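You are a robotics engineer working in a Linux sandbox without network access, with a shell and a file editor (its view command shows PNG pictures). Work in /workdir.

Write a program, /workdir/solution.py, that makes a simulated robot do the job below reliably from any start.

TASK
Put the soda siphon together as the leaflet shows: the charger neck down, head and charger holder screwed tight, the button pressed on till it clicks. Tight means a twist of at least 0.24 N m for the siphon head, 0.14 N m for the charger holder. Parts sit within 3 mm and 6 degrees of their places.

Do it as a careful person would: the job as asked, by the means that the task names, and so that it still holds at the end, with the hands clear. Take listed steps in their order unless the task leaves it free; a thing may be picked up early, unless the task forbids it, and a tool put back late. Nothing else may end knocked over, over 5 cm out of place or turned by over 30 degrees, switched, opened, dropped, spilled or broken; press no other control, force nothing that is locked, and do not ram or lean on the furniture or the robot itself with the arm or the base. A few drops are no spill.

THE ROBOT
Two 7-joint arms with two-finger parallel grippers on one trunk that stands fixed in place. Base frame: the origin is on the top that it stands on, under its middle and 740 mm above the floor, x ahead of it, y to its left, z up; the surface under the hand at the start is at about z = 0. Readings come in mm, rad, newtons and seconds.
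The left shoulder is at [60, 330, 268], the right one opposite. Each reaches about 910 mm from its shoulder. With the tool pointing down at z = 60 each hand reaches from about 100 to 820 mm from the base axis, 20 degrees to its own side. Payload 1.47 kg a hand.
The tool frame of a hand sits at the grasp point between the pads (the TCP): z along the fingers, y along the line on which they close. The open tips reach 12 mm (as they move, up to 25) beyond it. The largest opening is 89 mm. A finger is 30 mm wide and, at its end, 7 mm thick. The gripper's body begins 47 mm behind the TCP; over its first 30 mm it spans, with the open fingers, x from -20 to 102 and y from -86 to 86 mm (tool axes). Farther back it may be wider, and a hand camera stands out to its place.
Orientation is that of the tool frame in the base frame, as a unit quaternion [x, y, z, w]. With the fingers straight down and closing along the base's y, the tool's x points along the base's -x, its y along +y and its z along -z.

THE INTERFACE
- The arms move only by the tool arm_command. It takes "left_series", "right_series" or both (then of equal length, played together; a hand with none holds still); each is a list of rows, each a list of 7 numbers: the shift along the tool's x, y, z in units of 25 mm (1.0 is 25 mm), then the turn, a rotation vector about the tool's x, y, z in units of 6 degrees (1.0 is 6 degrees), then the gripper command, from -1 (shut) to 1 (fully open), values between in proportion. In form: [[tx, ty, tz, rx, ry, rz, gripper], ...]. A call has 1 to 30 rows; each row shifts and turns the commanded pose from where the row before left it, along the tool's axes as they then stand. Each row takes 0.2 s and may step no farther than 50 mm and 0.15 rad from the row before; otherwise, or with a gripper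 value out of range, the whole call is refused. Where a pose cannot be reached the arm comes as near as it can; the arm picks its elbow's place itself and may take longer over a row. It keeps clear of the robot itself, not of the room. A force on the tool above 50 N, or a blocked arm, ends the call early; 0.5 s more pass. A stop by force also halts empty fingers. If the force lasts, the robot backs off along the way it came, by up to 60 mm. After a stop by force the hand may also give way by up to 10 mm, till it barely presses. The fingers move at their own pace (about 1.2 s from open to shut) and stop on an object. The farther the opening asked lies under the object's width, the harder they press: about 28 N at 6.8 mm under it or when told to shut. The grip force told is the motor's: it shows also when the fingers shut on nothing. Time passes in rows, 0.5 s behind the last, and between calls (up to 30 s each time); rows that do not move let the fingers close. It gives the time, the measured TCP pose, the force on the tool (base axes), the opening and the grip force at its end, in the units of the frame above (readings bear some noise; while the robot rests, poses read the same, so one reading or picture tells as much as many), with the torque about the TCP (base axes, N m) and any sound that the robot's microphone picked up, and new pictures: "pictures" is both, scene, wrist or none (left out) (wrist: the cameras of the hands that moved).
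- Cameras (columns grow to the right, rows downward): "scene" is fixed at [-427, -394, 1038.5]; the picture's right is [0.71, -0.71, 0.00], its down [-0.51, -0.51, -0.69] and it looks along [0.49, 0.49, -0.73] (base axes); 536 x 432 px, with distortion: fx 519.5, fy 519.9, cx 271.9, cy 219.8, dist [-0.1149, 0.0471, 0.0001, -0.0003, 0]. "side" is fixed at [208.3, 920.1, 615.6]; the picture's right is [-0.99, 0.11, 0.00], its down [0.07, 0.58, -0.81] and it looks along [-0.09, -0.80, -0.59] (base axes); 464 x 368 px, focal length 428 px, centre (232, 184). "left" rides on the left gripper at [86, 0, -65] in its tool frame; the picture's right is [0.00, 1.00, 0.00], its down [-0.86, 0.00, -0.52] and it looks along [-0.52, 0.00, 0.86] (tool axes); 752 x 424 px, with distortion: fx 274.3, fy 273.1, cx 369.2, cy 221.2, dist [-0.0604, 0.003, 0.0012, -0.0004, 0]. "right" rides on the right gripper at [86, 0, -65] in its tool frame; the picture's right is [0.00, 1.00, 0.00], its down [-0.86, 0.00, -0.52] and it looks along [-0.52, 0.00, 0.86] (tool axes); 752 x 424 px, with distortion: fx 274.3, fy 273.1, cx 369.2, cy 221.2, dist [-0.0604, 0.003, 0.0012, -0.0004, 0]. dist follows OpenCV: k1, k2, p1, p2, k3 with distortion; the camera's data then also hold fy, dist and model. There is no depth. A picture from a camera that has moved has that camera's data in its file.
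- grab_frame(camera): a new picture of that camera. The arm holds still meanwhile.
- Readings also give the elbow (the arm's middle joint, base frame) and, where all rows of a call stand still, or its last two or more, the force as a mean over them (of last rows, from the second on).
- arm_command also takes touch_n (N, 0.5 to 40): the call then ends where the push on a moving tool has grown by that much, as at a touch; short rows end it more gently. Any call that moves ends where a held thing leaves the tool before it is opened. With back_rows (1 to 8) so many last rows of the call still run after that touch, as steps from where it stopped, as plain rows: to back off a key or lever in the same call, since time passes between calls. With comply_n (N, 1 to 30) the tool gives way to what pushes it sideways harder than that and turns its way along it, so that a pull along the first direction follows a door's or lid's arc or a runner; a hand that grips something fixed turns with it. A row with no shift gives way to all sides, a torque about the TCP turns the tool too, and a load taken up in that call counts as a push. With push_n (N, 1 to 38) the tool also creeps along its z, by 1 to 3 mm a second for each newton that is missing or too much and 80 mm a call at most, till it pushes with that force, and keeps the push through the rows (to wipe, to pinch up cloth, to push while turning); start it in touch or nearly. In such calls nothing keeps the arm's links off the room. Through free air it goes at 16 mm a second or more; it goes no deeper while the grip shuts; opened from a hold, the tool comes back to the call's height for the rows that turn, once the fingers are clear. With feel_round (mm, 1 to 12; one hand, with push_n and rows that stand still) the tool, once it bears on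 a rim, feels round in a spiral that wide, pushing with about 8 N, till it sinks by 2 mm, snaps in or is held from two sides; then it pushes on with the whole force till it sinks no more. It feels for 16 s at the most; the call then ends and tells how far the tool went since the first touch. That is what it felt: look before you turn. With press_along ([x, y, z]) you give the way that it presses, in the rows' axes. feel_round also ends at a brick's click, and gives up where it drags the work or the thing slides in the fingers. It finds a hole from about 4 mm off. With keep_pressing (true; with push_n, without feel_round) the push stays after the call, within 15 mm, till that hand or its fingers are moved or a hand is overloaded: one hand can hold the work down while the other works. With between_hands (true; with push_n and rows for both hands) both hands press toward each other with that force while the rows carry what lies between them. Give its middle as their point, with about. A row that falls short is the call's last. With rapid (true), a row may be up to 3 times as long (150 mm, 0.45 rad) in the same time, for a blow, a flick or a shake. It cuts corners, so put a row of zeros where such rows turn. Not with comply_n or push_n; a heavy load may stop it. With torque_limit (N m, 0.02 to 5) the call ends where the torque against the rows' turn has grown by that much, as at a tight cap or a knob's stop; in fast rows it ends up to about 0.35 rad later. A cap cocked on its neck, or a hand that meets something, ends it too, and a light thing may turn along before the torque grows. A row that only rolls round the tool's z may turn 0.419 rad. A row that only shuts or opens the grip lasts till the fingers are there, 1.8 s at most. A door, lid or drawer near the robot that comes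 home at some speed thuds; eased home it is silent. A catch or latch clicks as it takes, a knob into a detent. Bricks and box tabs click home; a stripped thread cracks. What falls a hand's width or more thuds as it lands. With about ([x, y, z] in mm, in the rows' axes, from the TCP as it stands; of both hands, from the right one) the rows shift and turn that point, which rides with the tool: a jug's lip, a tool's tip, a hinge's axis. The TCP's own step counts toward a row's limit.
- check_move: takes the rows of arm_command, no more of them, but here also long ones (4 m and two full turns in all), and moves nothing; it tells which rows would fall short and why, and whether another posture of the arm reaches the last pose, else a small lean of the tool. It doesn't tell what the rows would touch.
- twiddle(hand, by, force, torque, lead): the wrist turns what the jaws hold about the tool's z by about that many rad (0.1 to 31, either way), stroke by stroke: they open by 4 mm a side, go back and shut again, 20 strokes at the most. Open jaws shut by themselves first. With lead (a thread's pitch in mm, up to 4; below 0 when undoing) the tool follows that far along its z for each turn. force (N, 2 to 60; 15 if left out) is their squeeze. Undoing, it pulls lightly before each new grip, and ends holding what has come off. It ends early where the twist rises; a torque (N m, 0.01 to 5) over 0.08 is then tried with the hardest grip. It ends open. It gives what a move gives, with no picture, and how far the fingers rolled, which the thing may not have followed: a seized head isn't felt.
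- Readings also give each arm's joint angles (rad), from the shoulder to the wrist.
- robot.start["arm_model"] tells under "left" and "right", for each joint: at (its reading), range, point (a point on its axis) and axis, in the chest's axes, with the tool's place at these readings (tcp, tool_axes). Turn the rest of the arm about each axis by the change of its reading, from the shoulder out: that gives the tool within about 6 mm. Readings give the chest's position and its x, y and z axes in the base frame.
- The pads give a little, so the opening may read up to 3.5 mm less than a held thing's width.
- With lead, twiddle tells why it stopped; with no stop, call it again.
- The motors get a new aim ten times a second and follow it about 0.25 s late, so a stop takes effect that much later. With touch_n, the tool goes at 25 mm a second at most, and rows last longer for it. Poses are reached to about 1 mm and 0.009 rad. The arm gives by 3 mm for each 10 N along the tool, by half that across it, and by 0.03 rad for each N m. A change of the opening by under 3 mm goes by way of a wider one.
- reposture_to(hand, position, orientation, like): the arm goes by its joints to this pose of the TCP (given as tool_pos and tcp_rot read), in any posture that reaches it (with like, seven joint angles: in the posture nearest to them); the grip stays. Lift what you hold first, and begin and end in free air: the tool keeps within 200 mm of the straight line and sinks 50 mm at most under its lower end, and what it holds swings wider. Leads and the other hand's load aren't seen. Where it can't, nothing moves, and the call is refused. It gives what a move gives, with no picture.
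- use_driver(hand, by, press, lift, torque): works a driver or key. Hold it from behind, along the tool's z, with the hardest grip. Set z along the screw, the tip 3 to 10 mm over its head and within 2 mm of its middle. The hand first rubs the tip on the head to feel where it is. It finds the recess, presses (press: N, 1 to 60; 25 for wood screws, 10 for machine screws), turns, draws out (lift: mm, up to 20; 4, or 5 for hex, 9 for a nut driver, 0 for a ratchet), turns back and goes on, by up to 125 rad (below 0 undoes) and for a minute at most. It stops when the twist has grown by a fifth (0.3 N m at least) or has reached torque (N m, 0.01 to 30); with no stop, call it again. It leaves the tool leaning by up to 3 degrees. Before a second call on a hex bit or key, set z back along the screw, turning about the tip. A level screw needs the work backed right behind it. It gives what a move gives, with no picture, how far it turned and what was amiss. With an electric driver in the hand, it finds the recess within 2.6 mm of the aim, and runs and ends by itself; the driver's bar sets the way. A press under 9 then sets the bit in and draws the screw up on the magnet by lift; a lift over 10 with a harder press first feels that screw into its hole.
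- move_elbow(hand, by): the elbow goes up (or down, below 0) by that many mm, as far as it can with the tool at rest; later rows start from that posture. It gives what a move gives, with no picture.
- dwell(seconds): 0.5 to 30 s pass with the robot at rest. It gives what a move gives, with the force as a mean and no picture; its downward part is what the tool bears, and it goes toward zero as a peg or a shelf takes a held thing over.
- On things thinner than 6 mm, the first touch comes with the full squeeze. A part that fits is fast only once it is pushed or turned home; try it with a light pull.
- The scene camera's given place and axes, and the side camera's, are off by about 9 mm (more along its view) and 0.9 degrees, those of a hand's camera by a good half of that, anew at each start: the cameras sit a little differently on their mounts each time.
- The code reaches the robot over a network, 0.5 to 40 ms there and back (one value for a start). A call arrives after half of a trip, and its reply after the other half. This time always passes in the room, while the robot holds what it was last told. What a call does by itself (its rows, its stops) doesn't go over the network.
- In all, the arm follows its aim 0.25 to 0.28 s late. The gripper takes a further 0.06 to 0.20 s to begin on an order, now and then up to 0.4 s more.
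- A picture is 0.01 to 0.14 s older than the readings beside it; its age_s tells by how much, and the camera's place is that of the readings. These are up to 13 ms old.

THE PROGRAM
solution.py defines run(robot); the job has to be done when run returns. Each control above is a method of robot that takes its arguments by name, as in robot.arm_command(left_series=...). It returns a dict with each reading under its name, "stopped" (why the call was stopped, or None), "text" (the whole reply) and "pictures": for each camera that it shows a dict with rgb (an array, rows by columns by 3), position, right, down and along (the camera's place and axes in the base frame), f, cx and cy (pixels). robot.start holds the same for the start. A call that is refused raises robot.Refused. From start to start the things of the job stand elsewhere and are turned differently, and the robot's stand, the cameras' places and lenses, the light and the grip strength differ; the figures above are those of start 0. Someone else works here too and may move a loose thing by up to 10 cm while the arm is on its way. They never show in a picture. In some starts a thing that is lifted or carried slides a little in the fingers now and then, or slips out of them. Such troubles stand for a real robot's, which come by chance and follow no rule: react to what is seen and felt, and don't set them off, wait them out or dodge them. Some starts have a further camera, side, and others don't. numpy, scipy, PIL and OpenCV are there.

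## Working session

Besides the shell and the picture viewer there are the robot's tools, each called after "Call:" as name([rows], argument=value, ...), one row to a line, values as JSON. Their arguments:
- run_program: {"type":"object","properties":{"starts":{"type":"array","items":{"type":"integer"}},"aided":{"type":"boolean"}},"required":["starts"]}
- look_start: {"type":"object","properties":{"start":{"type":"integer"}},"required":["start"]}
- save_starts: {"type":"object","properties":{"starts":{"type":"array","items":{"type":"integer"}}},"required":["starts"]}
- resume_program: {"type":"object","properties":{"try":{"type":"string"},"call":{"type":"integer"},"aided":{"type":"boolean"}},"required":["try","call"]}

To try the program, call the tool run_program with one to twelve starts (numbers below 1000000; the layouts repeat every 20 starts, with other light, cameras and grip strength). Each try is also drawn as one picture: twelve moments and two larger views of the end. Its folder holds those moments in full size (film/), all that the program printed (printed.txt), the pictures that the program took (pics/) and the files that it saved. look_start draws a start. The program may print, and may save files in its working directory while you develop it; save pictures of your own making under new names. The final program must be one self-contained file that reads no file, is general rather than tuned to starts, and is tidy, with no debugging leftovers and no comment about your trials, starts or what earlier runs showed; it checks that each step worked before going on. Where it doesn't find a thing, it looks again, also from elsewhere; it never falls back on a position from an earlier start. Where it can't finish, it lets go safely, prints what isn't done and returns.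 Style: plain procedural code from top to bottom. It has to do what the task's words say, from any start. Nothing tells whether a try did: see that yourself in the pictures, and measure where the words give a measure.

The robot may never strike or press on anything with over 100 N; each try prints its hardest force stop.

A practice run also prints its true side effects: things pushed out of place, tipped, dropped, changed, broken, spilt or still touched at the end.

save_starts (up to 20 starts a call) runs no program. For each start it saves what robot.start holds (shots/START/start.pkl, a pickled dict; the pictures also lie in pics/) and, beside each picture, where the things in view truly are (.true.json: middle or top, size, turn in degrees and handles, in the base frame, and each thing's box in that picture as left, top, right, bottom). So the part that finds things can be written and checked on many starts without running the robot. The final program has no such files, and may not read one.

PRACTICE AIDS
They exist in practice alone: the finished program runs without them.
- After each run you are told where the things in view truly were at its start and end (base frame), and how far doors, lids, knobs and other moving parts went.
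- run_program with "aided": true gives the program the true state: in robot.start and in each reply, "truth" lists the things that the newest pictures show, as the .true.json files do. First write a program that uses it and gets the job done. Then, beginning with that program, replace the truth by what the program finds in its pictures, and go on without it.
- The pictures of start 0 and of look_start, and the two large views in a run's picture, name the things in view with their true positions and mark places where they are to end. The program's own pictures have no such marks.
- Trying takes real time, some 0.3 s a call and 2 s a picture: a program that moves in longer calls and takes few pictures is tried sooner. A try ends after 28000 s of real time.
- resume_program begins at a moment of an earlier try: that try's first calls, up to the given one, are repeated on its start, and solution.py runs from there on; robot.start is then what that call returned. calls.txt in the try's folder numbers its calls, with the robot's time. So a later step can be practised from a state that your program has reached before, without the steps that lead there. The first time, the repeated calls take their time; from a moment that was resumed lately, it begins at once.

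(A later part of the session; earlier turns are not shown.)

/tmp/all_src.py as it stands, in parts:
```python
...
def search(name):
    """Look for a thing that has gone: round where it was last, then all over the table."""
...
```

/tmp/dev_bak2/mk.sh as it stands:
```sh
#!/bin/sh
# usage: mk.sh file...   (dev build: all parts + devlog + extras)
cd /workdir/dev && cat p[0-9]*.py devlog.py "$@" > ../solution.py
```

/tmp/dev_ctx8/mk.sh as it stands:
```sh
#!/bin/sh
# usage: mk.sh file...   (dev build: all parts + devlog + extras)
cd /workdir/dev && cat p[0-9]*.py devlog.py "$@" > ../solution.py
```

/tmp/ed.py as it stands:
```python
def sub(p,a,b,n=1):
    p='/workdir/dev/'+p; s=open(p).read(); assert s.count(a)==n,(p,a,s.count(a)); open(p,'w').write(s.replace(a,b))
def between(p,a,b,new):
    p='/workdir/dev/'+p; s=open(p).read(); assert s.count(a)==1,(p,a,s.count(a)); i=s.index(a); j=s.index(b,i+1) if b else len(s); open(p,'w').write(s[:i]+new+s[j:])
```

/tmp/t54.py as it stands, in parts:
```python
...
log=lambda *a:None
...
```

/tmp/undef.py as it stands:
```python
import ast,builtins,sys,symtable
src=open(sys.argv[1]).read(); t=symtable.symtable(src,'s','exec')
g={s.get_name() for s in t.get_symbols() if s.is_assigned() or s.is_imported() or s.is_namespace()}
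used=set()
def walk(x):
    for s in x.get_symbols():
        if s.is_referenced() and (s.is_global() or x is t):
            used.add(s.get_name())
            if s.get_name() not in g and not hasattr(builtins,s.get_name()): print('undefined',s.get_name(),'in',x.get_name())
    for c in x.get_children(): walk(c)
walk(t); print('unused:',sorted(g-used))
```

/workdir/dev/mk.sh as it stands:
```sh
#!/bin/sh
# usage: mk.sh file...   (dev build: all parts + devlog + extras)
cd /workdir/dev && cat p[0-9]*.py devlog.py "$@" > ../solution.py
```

View /workdir/v/a.png

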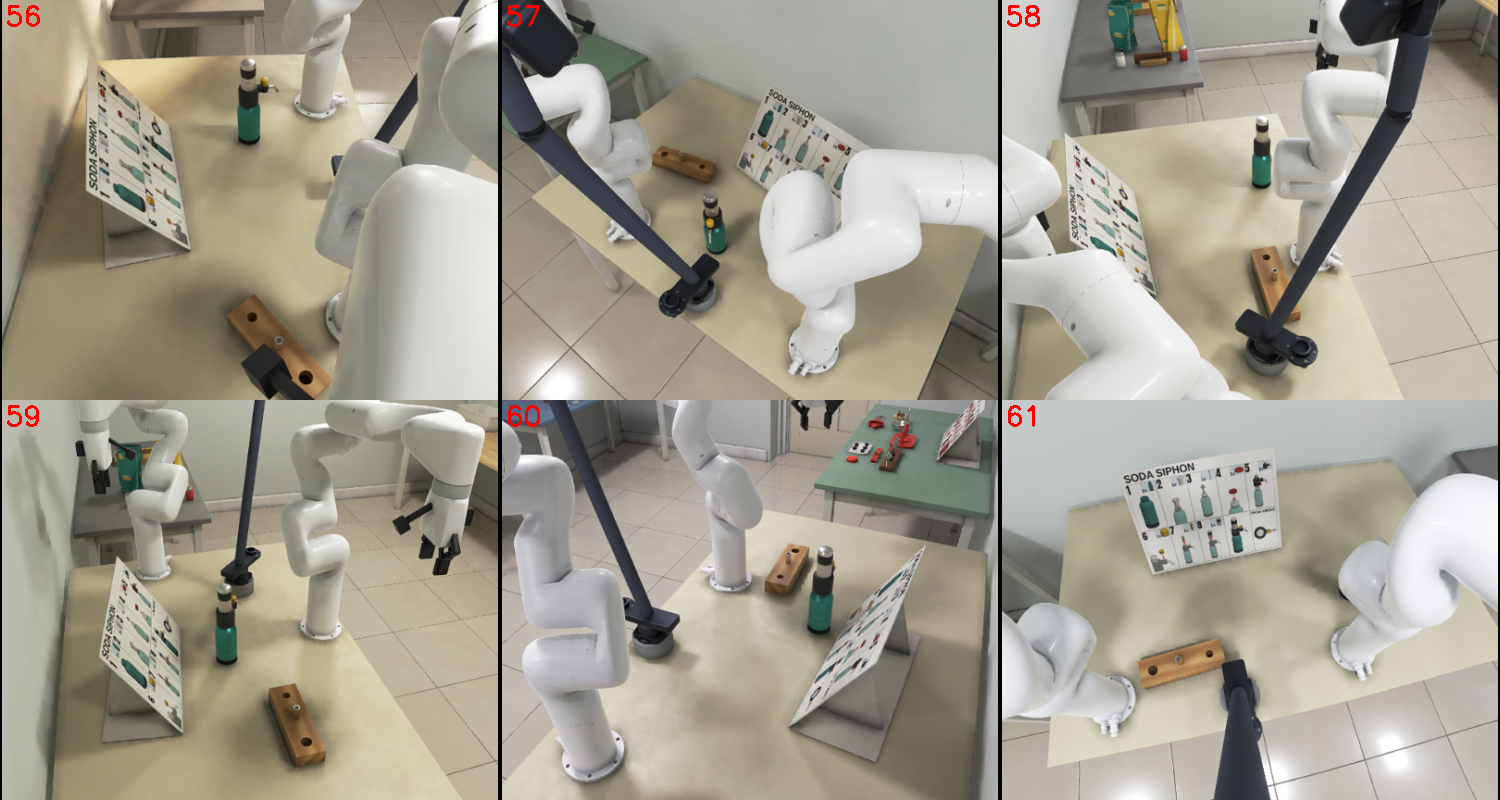

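View /workdir/v/b.png

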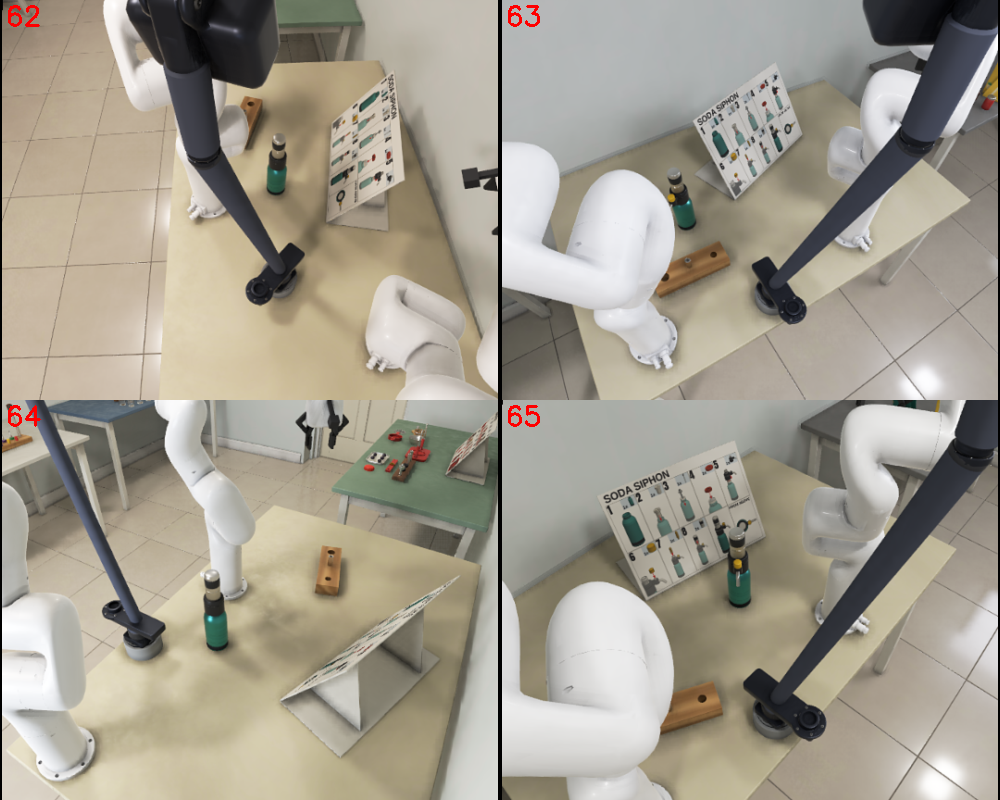

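```bash
cd /workdir; ls runs/040_start61/pics | grep png | tr '\n' ' '; echo; grep -v '^\s*$' runs/039_start26/printed.txt | awk '/The head sits/{f=1} f{print} /head is screwed/{exit}' | cut -c1-170
```

```text
000_left.png 000_right.png 000_scene.png 000_side.png 008_left.png 011_left.png 013_left.png 017_left.png 019_left.png 025_right.png 028_right.png 030_right.png 032_right.png 036_right.png 039_right.png 041_right.png 053_right.png 066_right.png 089_right.png 092_right.png 099_right.png 110_right.png 121_right.png 127_right.png 138_right.png 156_right.png 161_right.png 171_right.png 181_right.png 190_right.png 192_right.png 235_right.png 237_right.png 252_right.png 293_right.png 295_right.png 306_right.png 316_right.png 325_right.png 330_right.png 344_left.png 346_left.png 352_right.png 354_right.png 356_right.png 363_right.png 373_right.png 380_right.png 385_right.png 395_right.png 404_right.png 413_right.png 415_right.png 464_right.png 466_right.png 480_right.png 482_right.png 496_right.png 521_right.png 523_right.png 534_right.png 536_right.png 
The head sits on its seat.
[851] plan_screwing head right rating 19 [ 0.79 -1.05  0.01  2.69  0.01  1.5  -0.6 ] tool z [ 0.  0. -1.]
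[863]   above bottle [ 194.33 -188.46    0.  ] 0.73 off truth [-0.67 -0.46  0.  ] true tilt 0 head off truth [-0.42 -1.28  0.2 ] yaw -0 true tilt 0
[863]   seated head [ 194.33 -188.5   137.28] 0.76 off truth [-0.42 -1.32  0.28] yaw -0 true tilt 0 
[876]   shut on head 26.7 27.8 [0.3 0.1 0.2]
[879]   turned 1.80 of 1.80 z 214.0 [1.2 1.7 9.4] T 0.01
[887]   shut on head 25.3 28.3 [ 1.5 -0.3 -0.3]
[890]   turned 1.79 of 1.80 z 212.3 [-0.1  2.8 11.5] T 0.09
[897]   shut on head 26.3 27.9 [ 0.5 -0.5  0.4]
[901]   turned 1.79 of 1.80 z 211.9 [1.4 0.9 9.8] T 0.05
[907]   shut on head 26.1 27.5 [ 0.7 -0.3  0.7]
[911]   turned 1.79 of 1.80 z 211.0 [ 1.4  1.  10.7] T 0.04
[918]   shut on head 26.3 27.9 [ 0.7 -0.2  1.1]
[921]   turned 1.79 of 1.80 z 209.3 [0.9 2.  9.6] T 0.04
[928]   shut on head 26.4 27.8 [0.7 0.1 0.7]
[932]   turned 1.80 of 1.80 z 209.5 [0.1 0.6 8.9] T 0.02
[938]   shut on head 26.1 27.5 [0.8 0.4 0.6]
[942]   turned 1.79 of 1.80 z 207.9 [0.1 1.9 9.5] T 0.05
[948]   shut on head 26.2 27.9 [ 1.8 -0.3  0.2]
[952]   turned 1.79 of 1.80 z 207.7 [2.  1.1 9.8] T 0.04
[960]   shut on head 26.1 27.7 [ 0.2 -0.1  0.5]
[963]   turned 1.79 of 1.80 z 207.4 [-0.4  2.6  9.5] T 0.03
[970]   shut on head 26.0 28.2 [ 0.4 -0.4  0.4]
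[973]   turned 1.79 of 1.80 z 206.3 [0.6 1.8 8.7] T 0.03
[980]   shut on head 26.4 27.8 [ 0.4 -1.2 -0.5]
[983]   turned 1.79 of 1.80 z 205.1 [ 0.2  1.9 10.9] T 0.05
[990]   shut on head 26.3 27.7 [ 0.6 -0.6 -0.1]
[993]   turned 1.80 of 1.80 z 205.9 [ 0.4 -0.4 11.2] T 0.07
[1000]   shut on head 26.3 27.5 [0.9 0.2 1.5]
[1004]   call right [ 204.4 -176.3  203.8] F [-0.1 -0.4  0.7] Tz 0.01 w 25.3 28.1 stopped in row 5 (right hand): the torque grew by the amount asked; the commanded pose i
[1004]   turned 0.95 of 1.80 z 203.8 [-0.1 -0.4  0.7] T 0.01
[1016]   above bottle [ 204.57 -177.      0.  ] 0.68 off truth [-0.43 -1.    0.  ] true tilt 0 head off truth [-0.05 -1.2   0.  ] yaw 0 true tilt 0
[1016]   seated head [ 204.75 -176.93  128.94] 0.75 off truth [ 0.13 -1.13  0.94] yaw 0 true tilt 0 
[1030]   shut on head 26.1 27.7 [ 0.3  0.  -0.3]
[1032]   turned 1.55 of 1.55 z 205.8 [1.6 0.4 0.6] T -0.03
[1045]   above bottle [ 204.96 -177.58    0.  ] 0.73 off truth [-0.04 -0.58  0.  ] true tilt 0 head off truth [ 0.03 -0.55  0.  ] yaw -1 true tilt 0
[1045]   seated head [ 205.06 -177.5   128.59] 0.78 off truth [ 0.12 -0.48  0.59] yaw -1 true tilt 0 
Trouble: the arms found no way there.
[1053] ^
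[1054] plan_screwing head right rating -4 [ 0.75 -0.99  0.04  2.7   0.03  1.43 -0.28] tool z [ 0.  0. -1.]
[1066]   above bottle [ 204.92 -177.47    0.  ] 0.71 off truth [-0.08 -0.47  0.  ] true tilt 0 head off truth [-0.01 -0.44  0.59] yaw -0 true tilt 0
[1066]   seated head [ 204.97 -177.45  128.71] 0.75 off truth [ 0.03 -0.43  0.71] yaw -0 true tilt 0 
[1080]   shut on head 25.8 28.2 [ 1.7 -0.3 -0.5]
[1082]   call right [ 205.9 -175.8  204.5] F [ 0.1 -1.5  1.3] Tz 0.03 w 25.8 28.3 stopped in row 3 (right hand): the torque grew by the amount asked; the commanded pose i
[1082]   turned 0.47 of 1.80 z 204.5 [ 0.1 -1.5  1.3] T 0.03
[1095]   above bottle [ 205.75 -176.52    0.  ] 0.72 off truth [-0.25 -0.52  0.  ] true tilt 0 head off truth [-0.28 -0.58  0.51] yaw -1 true tilt 0
[1095]   seated head [ 205.81 -176.5   128.76] 0.77 off truth [-0.21 -0.57  0.76] yaw -1 true tilt 0 
[1109]   shut on head 25.8 28.0 [-0.1  0.4  0.6]
[1112]   turned 0.05 of 0.05 z 200.0 [-7.7 -4.  36.2] T 0.05
[1114]   turned 0.04 of 0.05 z 199.9 [-7.  -2.8 36.4] T 0.04
[1115]   turned 0.05 of 0.05 z 199.6 [-9.1 -1.1 36.4] T 0.02
[1117]   turned 0.05 of 0.05 z 199.6 [-7.5  0.2 34.6] T 0.03
[1118]   turned 0.05 of 0.05 z 199.7 [-5.8  2.  36.3] T 0.06
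[1120]   turned 0.05 of 0.05 z 199.6 [-3.2  4.3 35.5] T -0.01
[1121]   turned 0.04 of 0.05 z 199.4 [-2.6  3.7 36.4] T 0.04
[1123]   turned 0.05 of 0.05 z 199.1 [-0.9  2.7 37.9] T 0.04
[1124]   turned 0.06 of 0.05 z 199.4 [ 0.   2.6 34.9] T 0.11
[1126]   turned 0.04 of 0.05 z 199.4 [ 1.7  0.3 36.8] T 0.12
[1128]   turned 0.05 of 0.05 z 199.4 [ 0.9 -0.1 37.6] T 0.12
[1129]   turned 0.05 of 0.05 z 199.4 [ 1.8  0.7 35.2] T 0.12
[1131]   turned 0.05 of 0.05 z 199.4 [ 3.4 -0.9 36.6] T 0.17
[1132]   turned 0.05 of 0.05 z 199.4 [ 0.2 -4.4 38.3] T 0.12
[1134]   turned 0.05 of 0.05 z 199.2 [ 0.9 -5.  36.1] T 0.17
[1135]   turned 0.05 of 0.05 z 199.2 [-0.6 -2.8 35.9] T 0.24
[1137]   turned 0.05 of 0.05 z 199.1 [-1.4 -3.3 36.5] T 0.22
[1139]   turned 0.05 of 0.05 z 199.1 [-0.5 -1.6 34. ] T 0.36
[1140]   turned 0.05 of 0.05 z 199.1 [-1.4 -2.4 35.9] T 0.31
[1142]   turned 0.05 of 0.05 z 199.1 [ 0.8 -1.6 36.2] T 0.21
[1143]   turned 0.05 of 0.05 z 199.1 [ 0.6 -1.8 35.3] T 0.24
[1145]   turned 0.05 of 0.05 z 199.1 [ 0.6 -2.7 35.4] T 0.24
[1146]   turned 0.05 of 0.05 z 199.1 [-1.9 -1.7 34.1] T 0.3
[1148]   turned 0.06 of 0.05 z 199.3 [-1.6 -3.4 36.8] T 0.29
[1164]   above bottle [ 210.16 -174.02    0.  ] 0.68 off truth [-0.84 -1.02  0.  ] true tilt 0 head off truth [-0.   -0.27  0.  ] yaw -1 true tilt 0
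[1164]   seated head [ 210.39 -173.97  128.86] 0.74 off truth [ 0.23 -0.22  0.86] yaw -1 true tilt 0 
The head is screwed on with 0.30 N m.
```

```bash
cd /workdir; python -c "
import cv2,glob,numpy as np,os
fs=sorted(glob.glob('runs/040_start61/pics/*.png'))[-20:]
ims=[]
for f in fs:
    im=cv2.imread(f); im=cv2.resize(im[:, 150:600],(360,340)); cv2.putText(im,os.path.basename(f)[:-4],(5,18),0,0.55,(0,0,255),2); ims.append(im)
cv2.imwrite('v/a.png',np.vstack([np.hstack(ims[i:i+5]) for i in range(0,20,5)]))
"
```

```text
(no output)
```

View /workdir/v/a.png

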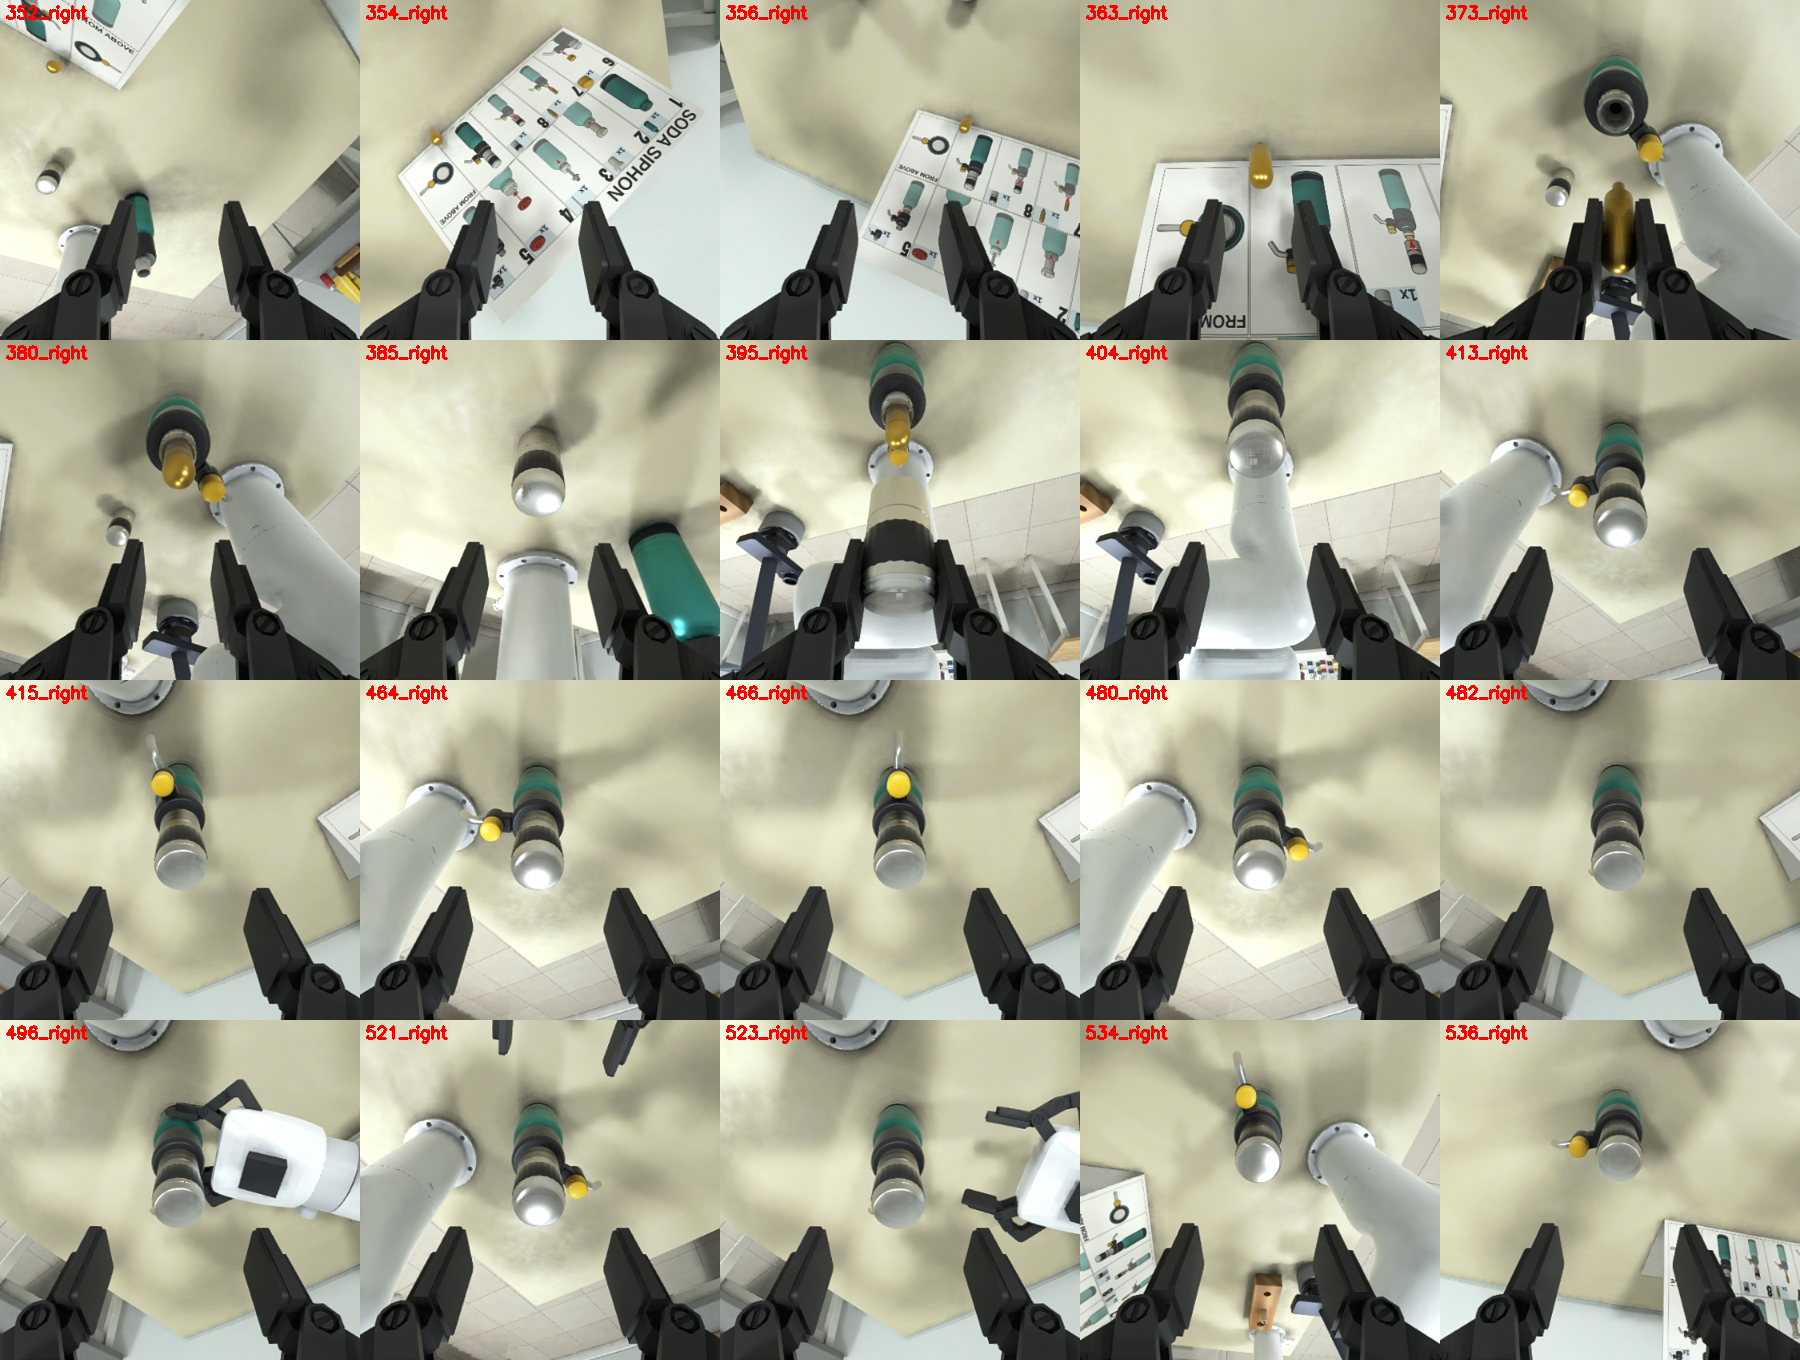

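```bash
cd /workdir; sed -n 230,297p runs/040_start61/calls.txt | awk '{printf "%s:%s:%s ", $1,$2,substr($4,1,3)}'; echo; cat > /tmp/t81.py <<'E'
import glob,re,numpy as np
for f in sorted(glob.glob('/workdir/runs/03[5-9]_start*/printed.txt')):
    T=[];F=[]
    for l in open(f):
        m=re.search(r'turned (\S+) of (0\.05|0\.00) z \S+ \[(.*)\] T (\S+)',l)
        if m: T.append(abs(float(m[4]))); F.append(float(m[3].split()[2]))
        elif T and ('screwed on' in l or 'Trouble' in l):
            print(f.split('/')[3], 'head  ' if np.mean(F)>22 else 'holder', 'push %2.0f'%np.mean(F), 'n %2d'%len(T), ' '.join('%.2f'%t for t in T[:2]),'...',' '.join('%.2f'%t for t in T[-7:]), l.strip()[-12:]); T=[];F=[]
E
python /tmp/t81.py | sort -k2,2 -k4,4n
```

```text
230:378.0:arm 231:379.6:arm 232:381.1:arm 233:382.6:arm 234:384.1:arm 235:385.6:arm 236:387.2:arm 237:388.7:arm 238:390.2:arm 239:391.7:arm 240:393.3:arm 241:394.8:arm 242:396.3:arm 243:397.8:arm 244:399.4:arm 245:400.9:arm 246:402.4:arm 247:403.1:arm 248:405.1:arm 249:406.2:arm 250:407.6:arm 251:409.0:arm 252:410.5:arm 253:413.1:arm 254:414.2:arm 255:417.3:arm 256:417.3:gra 257:420.5:arm 258:420.5:gra 259:429.9:arm 260:432.2:arm 261:434.3:rep 262:435.7:rep 263:437.1:rep 264:439.4:rep 265:441.0:rep 266:443.7:rep 267:443.7:che 268:443.7:gra 269:444.8:arm 270:447.5:arm 271:448.9:arm 272:450.2:arm 273:451.3:arm 274:453.0:rep 275:454.5:rep 276:454.5:che 277:454.5:gra 278:456.1:arm 279:457.1:arm 280:458.0:arm 281:458.9:arm 282:461.3:arm 283:462.4:arm 284:463.6:arm 285:464.9:arm 286:464.9:gra 287:466.4:arm 288:469.2:rep 289:471.2:rep 290:471.2:che 291:471.2:gra 292:472.3:arm 293:475.0:arm 294:476.4:arm 295:478.4:arm 296:479.6:arm 297:483.3:rep 
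038_start55 head   push 24 n 13 0.15 0.18 ... 0.30 0.22 0.21 0.33 0.37 0.37 0.44 th 0.39 N m.
035_start20 head   push 25 n  6 0.14 0.22 ... 0.14 0.22 0.29 0.31 0.34 0.46 th 0.37 N m.
035_start22 head   push 25 n  7 0.12 0.16 ... 0.12 0.16 0.26 0.31 0.33 0.38 0.42 th 0.38 N m.
035_start24 head   push 25 n 12 0.14 0.19 ... 0.26 0.26 0.24 0.35 0.39 0.36 0.38 th 0.38 N m.
035_start26 head   push 25 n  7 0.23 0.30 ... 0.23 0.30 0.28 0.33 0.41 0.36 0.39 th 0.39 N m.
035_start26 head   push 25 n 24 0.06 0.06 ... 0.07 0.06 0.05 0.05 0.07 0.16 0.18  come tight.
035_start28 head   push 25 n 10 0.12 0.20 ... 0.34 0.34 0.26 0.23 0.44 0.41 0.39 th 0.41 N m.
035_start30 head   push 25 n  7 0.20 0.25 ... 0.20 0.25 0.25 0.30 0.34 0.41 0.38 th 0.38 N m.
035_start33 head   push 25 n 16 0.19 0.22 ... 0.34 0.30 0.31 0.28 0.41 0.38 0.58 th 0.46 N m.
035_start38 head   push 25 n  6 0.17 0.24 ... 0.17 0.24 0.29 0.35 0.38 0.43 th 0.39 N m.
037_start41 head   push 25 n  7 0.17 0.24 ... 0.17 0.24 0.27 0.31 0.37 0.41 0.37 th 0.38 N m.
037_start43 head   push 25 n  9 0.12 0.18 ... 0.22 0.23 0.34 0.26 0.41 0.35 0.43 th 0.40 N m.
037_start44 head   push 25 n  9 0.18 0.29 ... 0.30 0.30 0.36 0.33 0.37 0.41 0.39 th 0.39 N m.
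037_start45 head   push 25 n  9 0.09 0.20 ... 0.24 0.25 0.23 0.32 0.40 0.35 0.37 th 0.37 N m.
037_start47 head   push 25 n  9 0.16 0.22 ... 0.32 0.30 0.34 0.32 0.33 0.41 0.38 th 0.37 N m.
038_start49 head   push 25 n 10 0.16 0.18 ... 0.28 0.33 0.36 0.39 0.31 0.38 0.45 th 0.38 N m.
038_start51 head   push 25 n  7 0.04 0.14 ... 0.04 0.14 0.27 0.26 0.35 0.35 0.42 th 0.37 N m.
038_start52 head   push 25 n 14 0.15 0.12 ... 0.34 0.31 0.36 0.29 0.31 0.50 0.49 th 0.43 N m.
038_start53 head   push 25 n  9 0.12 0.20 ... 0.25 0.27 0.29 0.34 0.39 0.34 0.41 th 0.38 N m.
039_start21 head   push 25 n 11 0.10 0.17 ... 0.26 0.33 0.37 0.25 0.33 0.34 0.49 th 0.39 N m.
039_start24 head   push 25 n 10 0.17 0.12 ... 0.27 0.30 0.35 0.32 0.38 0.41 0.38 th 0.39 N m.
039_start25 head   push 25 n 15 0.12 0.18 ... 0.41 0.29 0.40 0.30 0.41 0.28 0.53 th 0.41 N m.
039_start30 head   push 25 n  7 0.16 0.21 ... 0.16 0.21 0.24 0.30 0.35 0.44 0.34 th 0.38 N m.
039_start33 head   push 25 n 17 0.11 0.16 ... 0.37 0.35 0.34 0.32 0.29 0.50 0.35 th 0.38 N m.
039_start38 head   push 25 n 12 0.13 0.20 ... 0.36 0.36 0.25 0.26 0.31 0.35 0.47 th 0.38 N m.
038_start48 head   push 26 n  7 0.18 0.23 ... 0.18 0.23 0.31 0.32 0.36 0.43 0.37 th 0.39 N m.
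038_start54 head   push 26 n 12 0.14 0.22 ... 0.24 0.22 0.22 0.31 0.40 0.36 0.40 th 0.39 N m.
039_start26 head   push 36 n 24 0.05 0.04 ... 0.36 0.31 0.21 0.24 0.24 0.30 0.29 th 0.30 N m.
035_start20 holder push  5 n  7 0.15 0.19 ... 0.15 0.19 0.22 0.19 0.24 0.20 0.28 th 0.24 N m.
038_start51 holder push  5 n  7 0.12 0.10 ... 0.12 0.10 0.10 0.03 0.20 0.21 0.26 th 0.22 N m.
035_start22 holder push  6 n  7 0.16 0.17 ... 0.16 0.17 0.20 0.23 0.21 0.20 0.42 th 0.28 N m.
035_start26 holder push  6 n 10 0.13 0.12 ... 0.17 0.21 0.17 0.19 0.23 0.23 0.39 th 0.28 N m.
035_start28 holder push  6 n  7 0.09 0.13 ... 0.09 0.13 0.17 0.18 0.23 0.19 0.25 th 0.22 N m.
035_start30 holder push  6 n  7 0.12 0.17 ... 0.12 0.17 0.16 0.11 0.20 0.23 0.25 th 0.23 N m.
035_start33 holder push  6 n  5 0.20 0.17 ... 0.20 0.17 0.24 0.23 0.25 th 0.24 N m.
035_start38 holder push  6 n  4 0.20 0.20 ... 0.20 0.20 0.25 0.25 th 0.23 N m.
037_start41 holder push  6 n  6 0.15 0.23 ... 0.15 0.23 0.18 0.22 0.25 0.22 th 0.23 N m.
037_start43 holder push  6 n  3 0.18 0.23 ... 0.18 0.23 0.27 th 0.23 N m.
037_start45 holder push  6 n 12 0.16 0.20 ... 0.15 0.14 0.08 0.15 0.22 0.21 0.24 th 0.22 N m.
037_start47 holder push  6 n  5 0.20 0.19 ... 0.20 0.19 0.22 0.25 0.25 th 0.24 N m.
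038_start48 holder push  6 n  6 0.15 0.18 ... 0.15 0.18 0.19 0.23 0.22 0.39 th 0.28 N m.
038_start49 holder push  6 n  6 0.18 0.24 ... 0.18 0.24 0.21 0.21 0.21 0.27 th 0.23 N m.
038_start52 holder push  6 n  5 0.17 0.19 ... 0.17 0.19 0.22 0.21 0.28 th 0.24 N m.
038_start53 holder push  6 n  6 0.05 0.18 ... 0.05 0.18 0.19 0.19 0.26 0.25 th 0.23 N m.
038_start54 holder push  6 n  7 0.14 0.14 ... 0.14 0.14 0.19 0.17 0.19 0.23 0.25 th 0.22 N m.
038_start55 holder push  6 n 10 0.06 0.07 ... 0.16 0.15 0.19 0.10 0.24 0.20 0.25 th 0.23 N m.
039_start21 holder push  6 n  5 0.17 0.21 ... 0.17 0.21 0.23 0.22 0.23 th 0.23 N m.
039_start25 holder push  6 n  5 0.15 0.17 ... 0.15 0.17 0.18 0.24 0.25 th 0.22 N m.
039_start33 holder push  6 n  6 0.18 0.20 ... 0.18 0.20 0.18 0.22 0.25 0.26 th 0.24 N m.
039_start38 holder push  6 n  8 0.20 0.21 ... 0.21 0.21 0.17 0.04 0.22 0.21 0.25 th 0.23 N m.
035_start24 holder push  7 n  4 0.18 0.23 ... 0.18 0.23 0.24 0.22 th 0.23 N m.
037_start44 holder push  7 n  3 0.23 0.21 ... 0.23 0.21 0.27 th 0.24 N m.
039_start26 holder push 19 n 24 0.11 0.00 ... 0.12 0.14 0.22 0.19 0.21 0.17 0.17 th 0.21 N m.
```

```bash
cd /workdir; cp solution.py /tmp/final_040.py; cp solution.py dev/final_040.bak; cat dev/x_quiet.py; sh dev/mk.sh x_quiet.py; python /tmp/undef.py solution.py; grep -h "hardest" runs/040_start*/printed.txt | head
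```

```text
_finish = finish
def finish():
    _finish()
    print('\n' * 3000)
unused: ['begin0', 'dump', 'run', 'show', 'time']
```

Call:
run_program(starts=[59,61,62], aided=true)

```text
start 59: the program ran to its end; ended at 1050 s after 599 calls; force stops 0; side effects: none; picture: runs/041_start59/film.png
truly, at the start (base frame, mm): siphon bottle middle [103.0, 232.0, 70.0], turned -156.0 degrees; level tube middle [241.0, 501.0, 21.0], turned 93.0 degrees; riser tube middle [455.0, 434.0, 74.0], turned -136.0 degrees; gasket ring middle [175.0, 151.0, 4.0], turned -96.0 degrees; gas charger middle [493.0, 276.0, 32.0], turned 136.0 degrees; siphon head middle [160.0, -36.0, 35.0], turned 25.0 degrees; push button middle [295.0, 280.0, 8.0], turned 30.0 degrees; charger holder middle [-135.0, 71.0, 36.0], turned 82.0 degrees; tube holder middle [455.0, 434.0, 38.0], turned -136.0 degrees
truly, at the end (base frame, mm): siphon bottle middle [312.0, 160.0, 70.0], turned 121.0 degrees; level tube middle [313.0, 160.0, 129.0], turned 0.0 degrees; gasket ring middle [313.0, 159.0, 156.0], turned -97.0 degrees; gas charger middle [312.0, 160.0, 206.0], turned -142.0 degrees; siphon head middle [285.0, 159.0, 163.0], turned -177.0 degrees; push button middle [271.0, 158.0, 182.0], turned -148.0 degrees; charger holder middle [312.0, 160.0, 210.0], turned -16.0 degrees

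start 61: the program ran to its end; ended at 1092 s after 646 calls; force stops 0; side effects: none; picture: runs/041_start61/film.png
truly, at the start (base frame, mm): siphon bottle middle [222.0, -381.0, 70.0], turned -95.0 degrees; level tube middle [179.0, 280.0, 21.0], turned -108.0 degrees; riser tube middle [114.0, 131.0, 74.0], turned -85.0 degrees; gasket ring middle [177.0, -507.0, 4.0], turned 84.0 degrees; gas charger middle [252.0, 239.0, 32.0], turned 33.0 degrees; siphon head middle [383.0, -376.0, 35.0], turned 27.0 degrees; push button middle [164.0, -142.0, 8.0], turned 124.0 degrees; charger holder middle [224.0, -190.0, 36.0], turned -172.0 degrees; soda siphon leaflet middle [519.0, -11.0, 133.0], turned -88.0 degrees
truly, at the end (base frame, mm): siphon bottle middle [232.0, -381.0, 70.0], turned 71.0 degrees; level tube middle [232.0, -381.0, 129.0], turned 58.0 degrees; riser tube middle [232.0, -381.0, 97.0], turned -98.0 degrees; gas charger middle [232.0, -381.0, 206.0], turned -74.0 degrees; siphon head middle [241.0, -407.0, 163.0], turned -71.0 degrees; push button middle [246.0, -420.0, 182.0], turned -3.0 degrees; charger holder middle [232.0, -381.0, 210.0], turned 101.0 degrees

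start 62: the program ran to its end; ended at 1098 s after 648 calls; force stops 0; side effects: none; picture: runs/041_start62/film.png
truly, at the start (base frame, mm): siphon bottle middle [228.0, 177.0, 70.0], turned -151.0 degrees; level tube middle [172.0, 333.0, 21.0], turned -21.0 degrees; riser tube middle [374.0, 468.0, 74.0], turned -155.0 degrees; gasket ring middle [91.0, 88.0, 4.0], turned 73.0 degrees; gas charger middle [444.0, 305.0, 32.0], turned -38.0 degrees; siphon head middle [-111.0, -77.0, 35.0], turned -78.0 degrees; push button middle [135.0, 219.0, 8.0], turned 85.0 degrees; charger holder middle [-121.0, 245.0, 36.0], turned 143.0 degrees; soda siphon leaflet middle [467.0, 40.0, 133.0], turned -147.0 degrees; tube holder middle [374.0, 468.0, 38.0], turned -155.0 degrees
truly, at the end (base frame, mm): siphon bottle middle [235.0, 197.0, 70.0], turned 0.0 degrees; level tube middle [235.0, 197.0, 129.0], turned 90.0 degrees; riser tube middle [235.0, 196.0, 97.0], turned -165.0 degrees; gas charger middle [236.0, 197.0, 206.0], turned 68.0 degrees; siphon head middle [225.0, 223.0, 163.0], turned 111.0 degrees; push button middle [220.0, 235.0, 182.0], turned -49.0 degrees; charger holder middle [235.0, 197.0, 210.0], turned 31.0 degrees; tube holder middle [374.0, 468.0, 38.0], turned -155.0 degrees
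```

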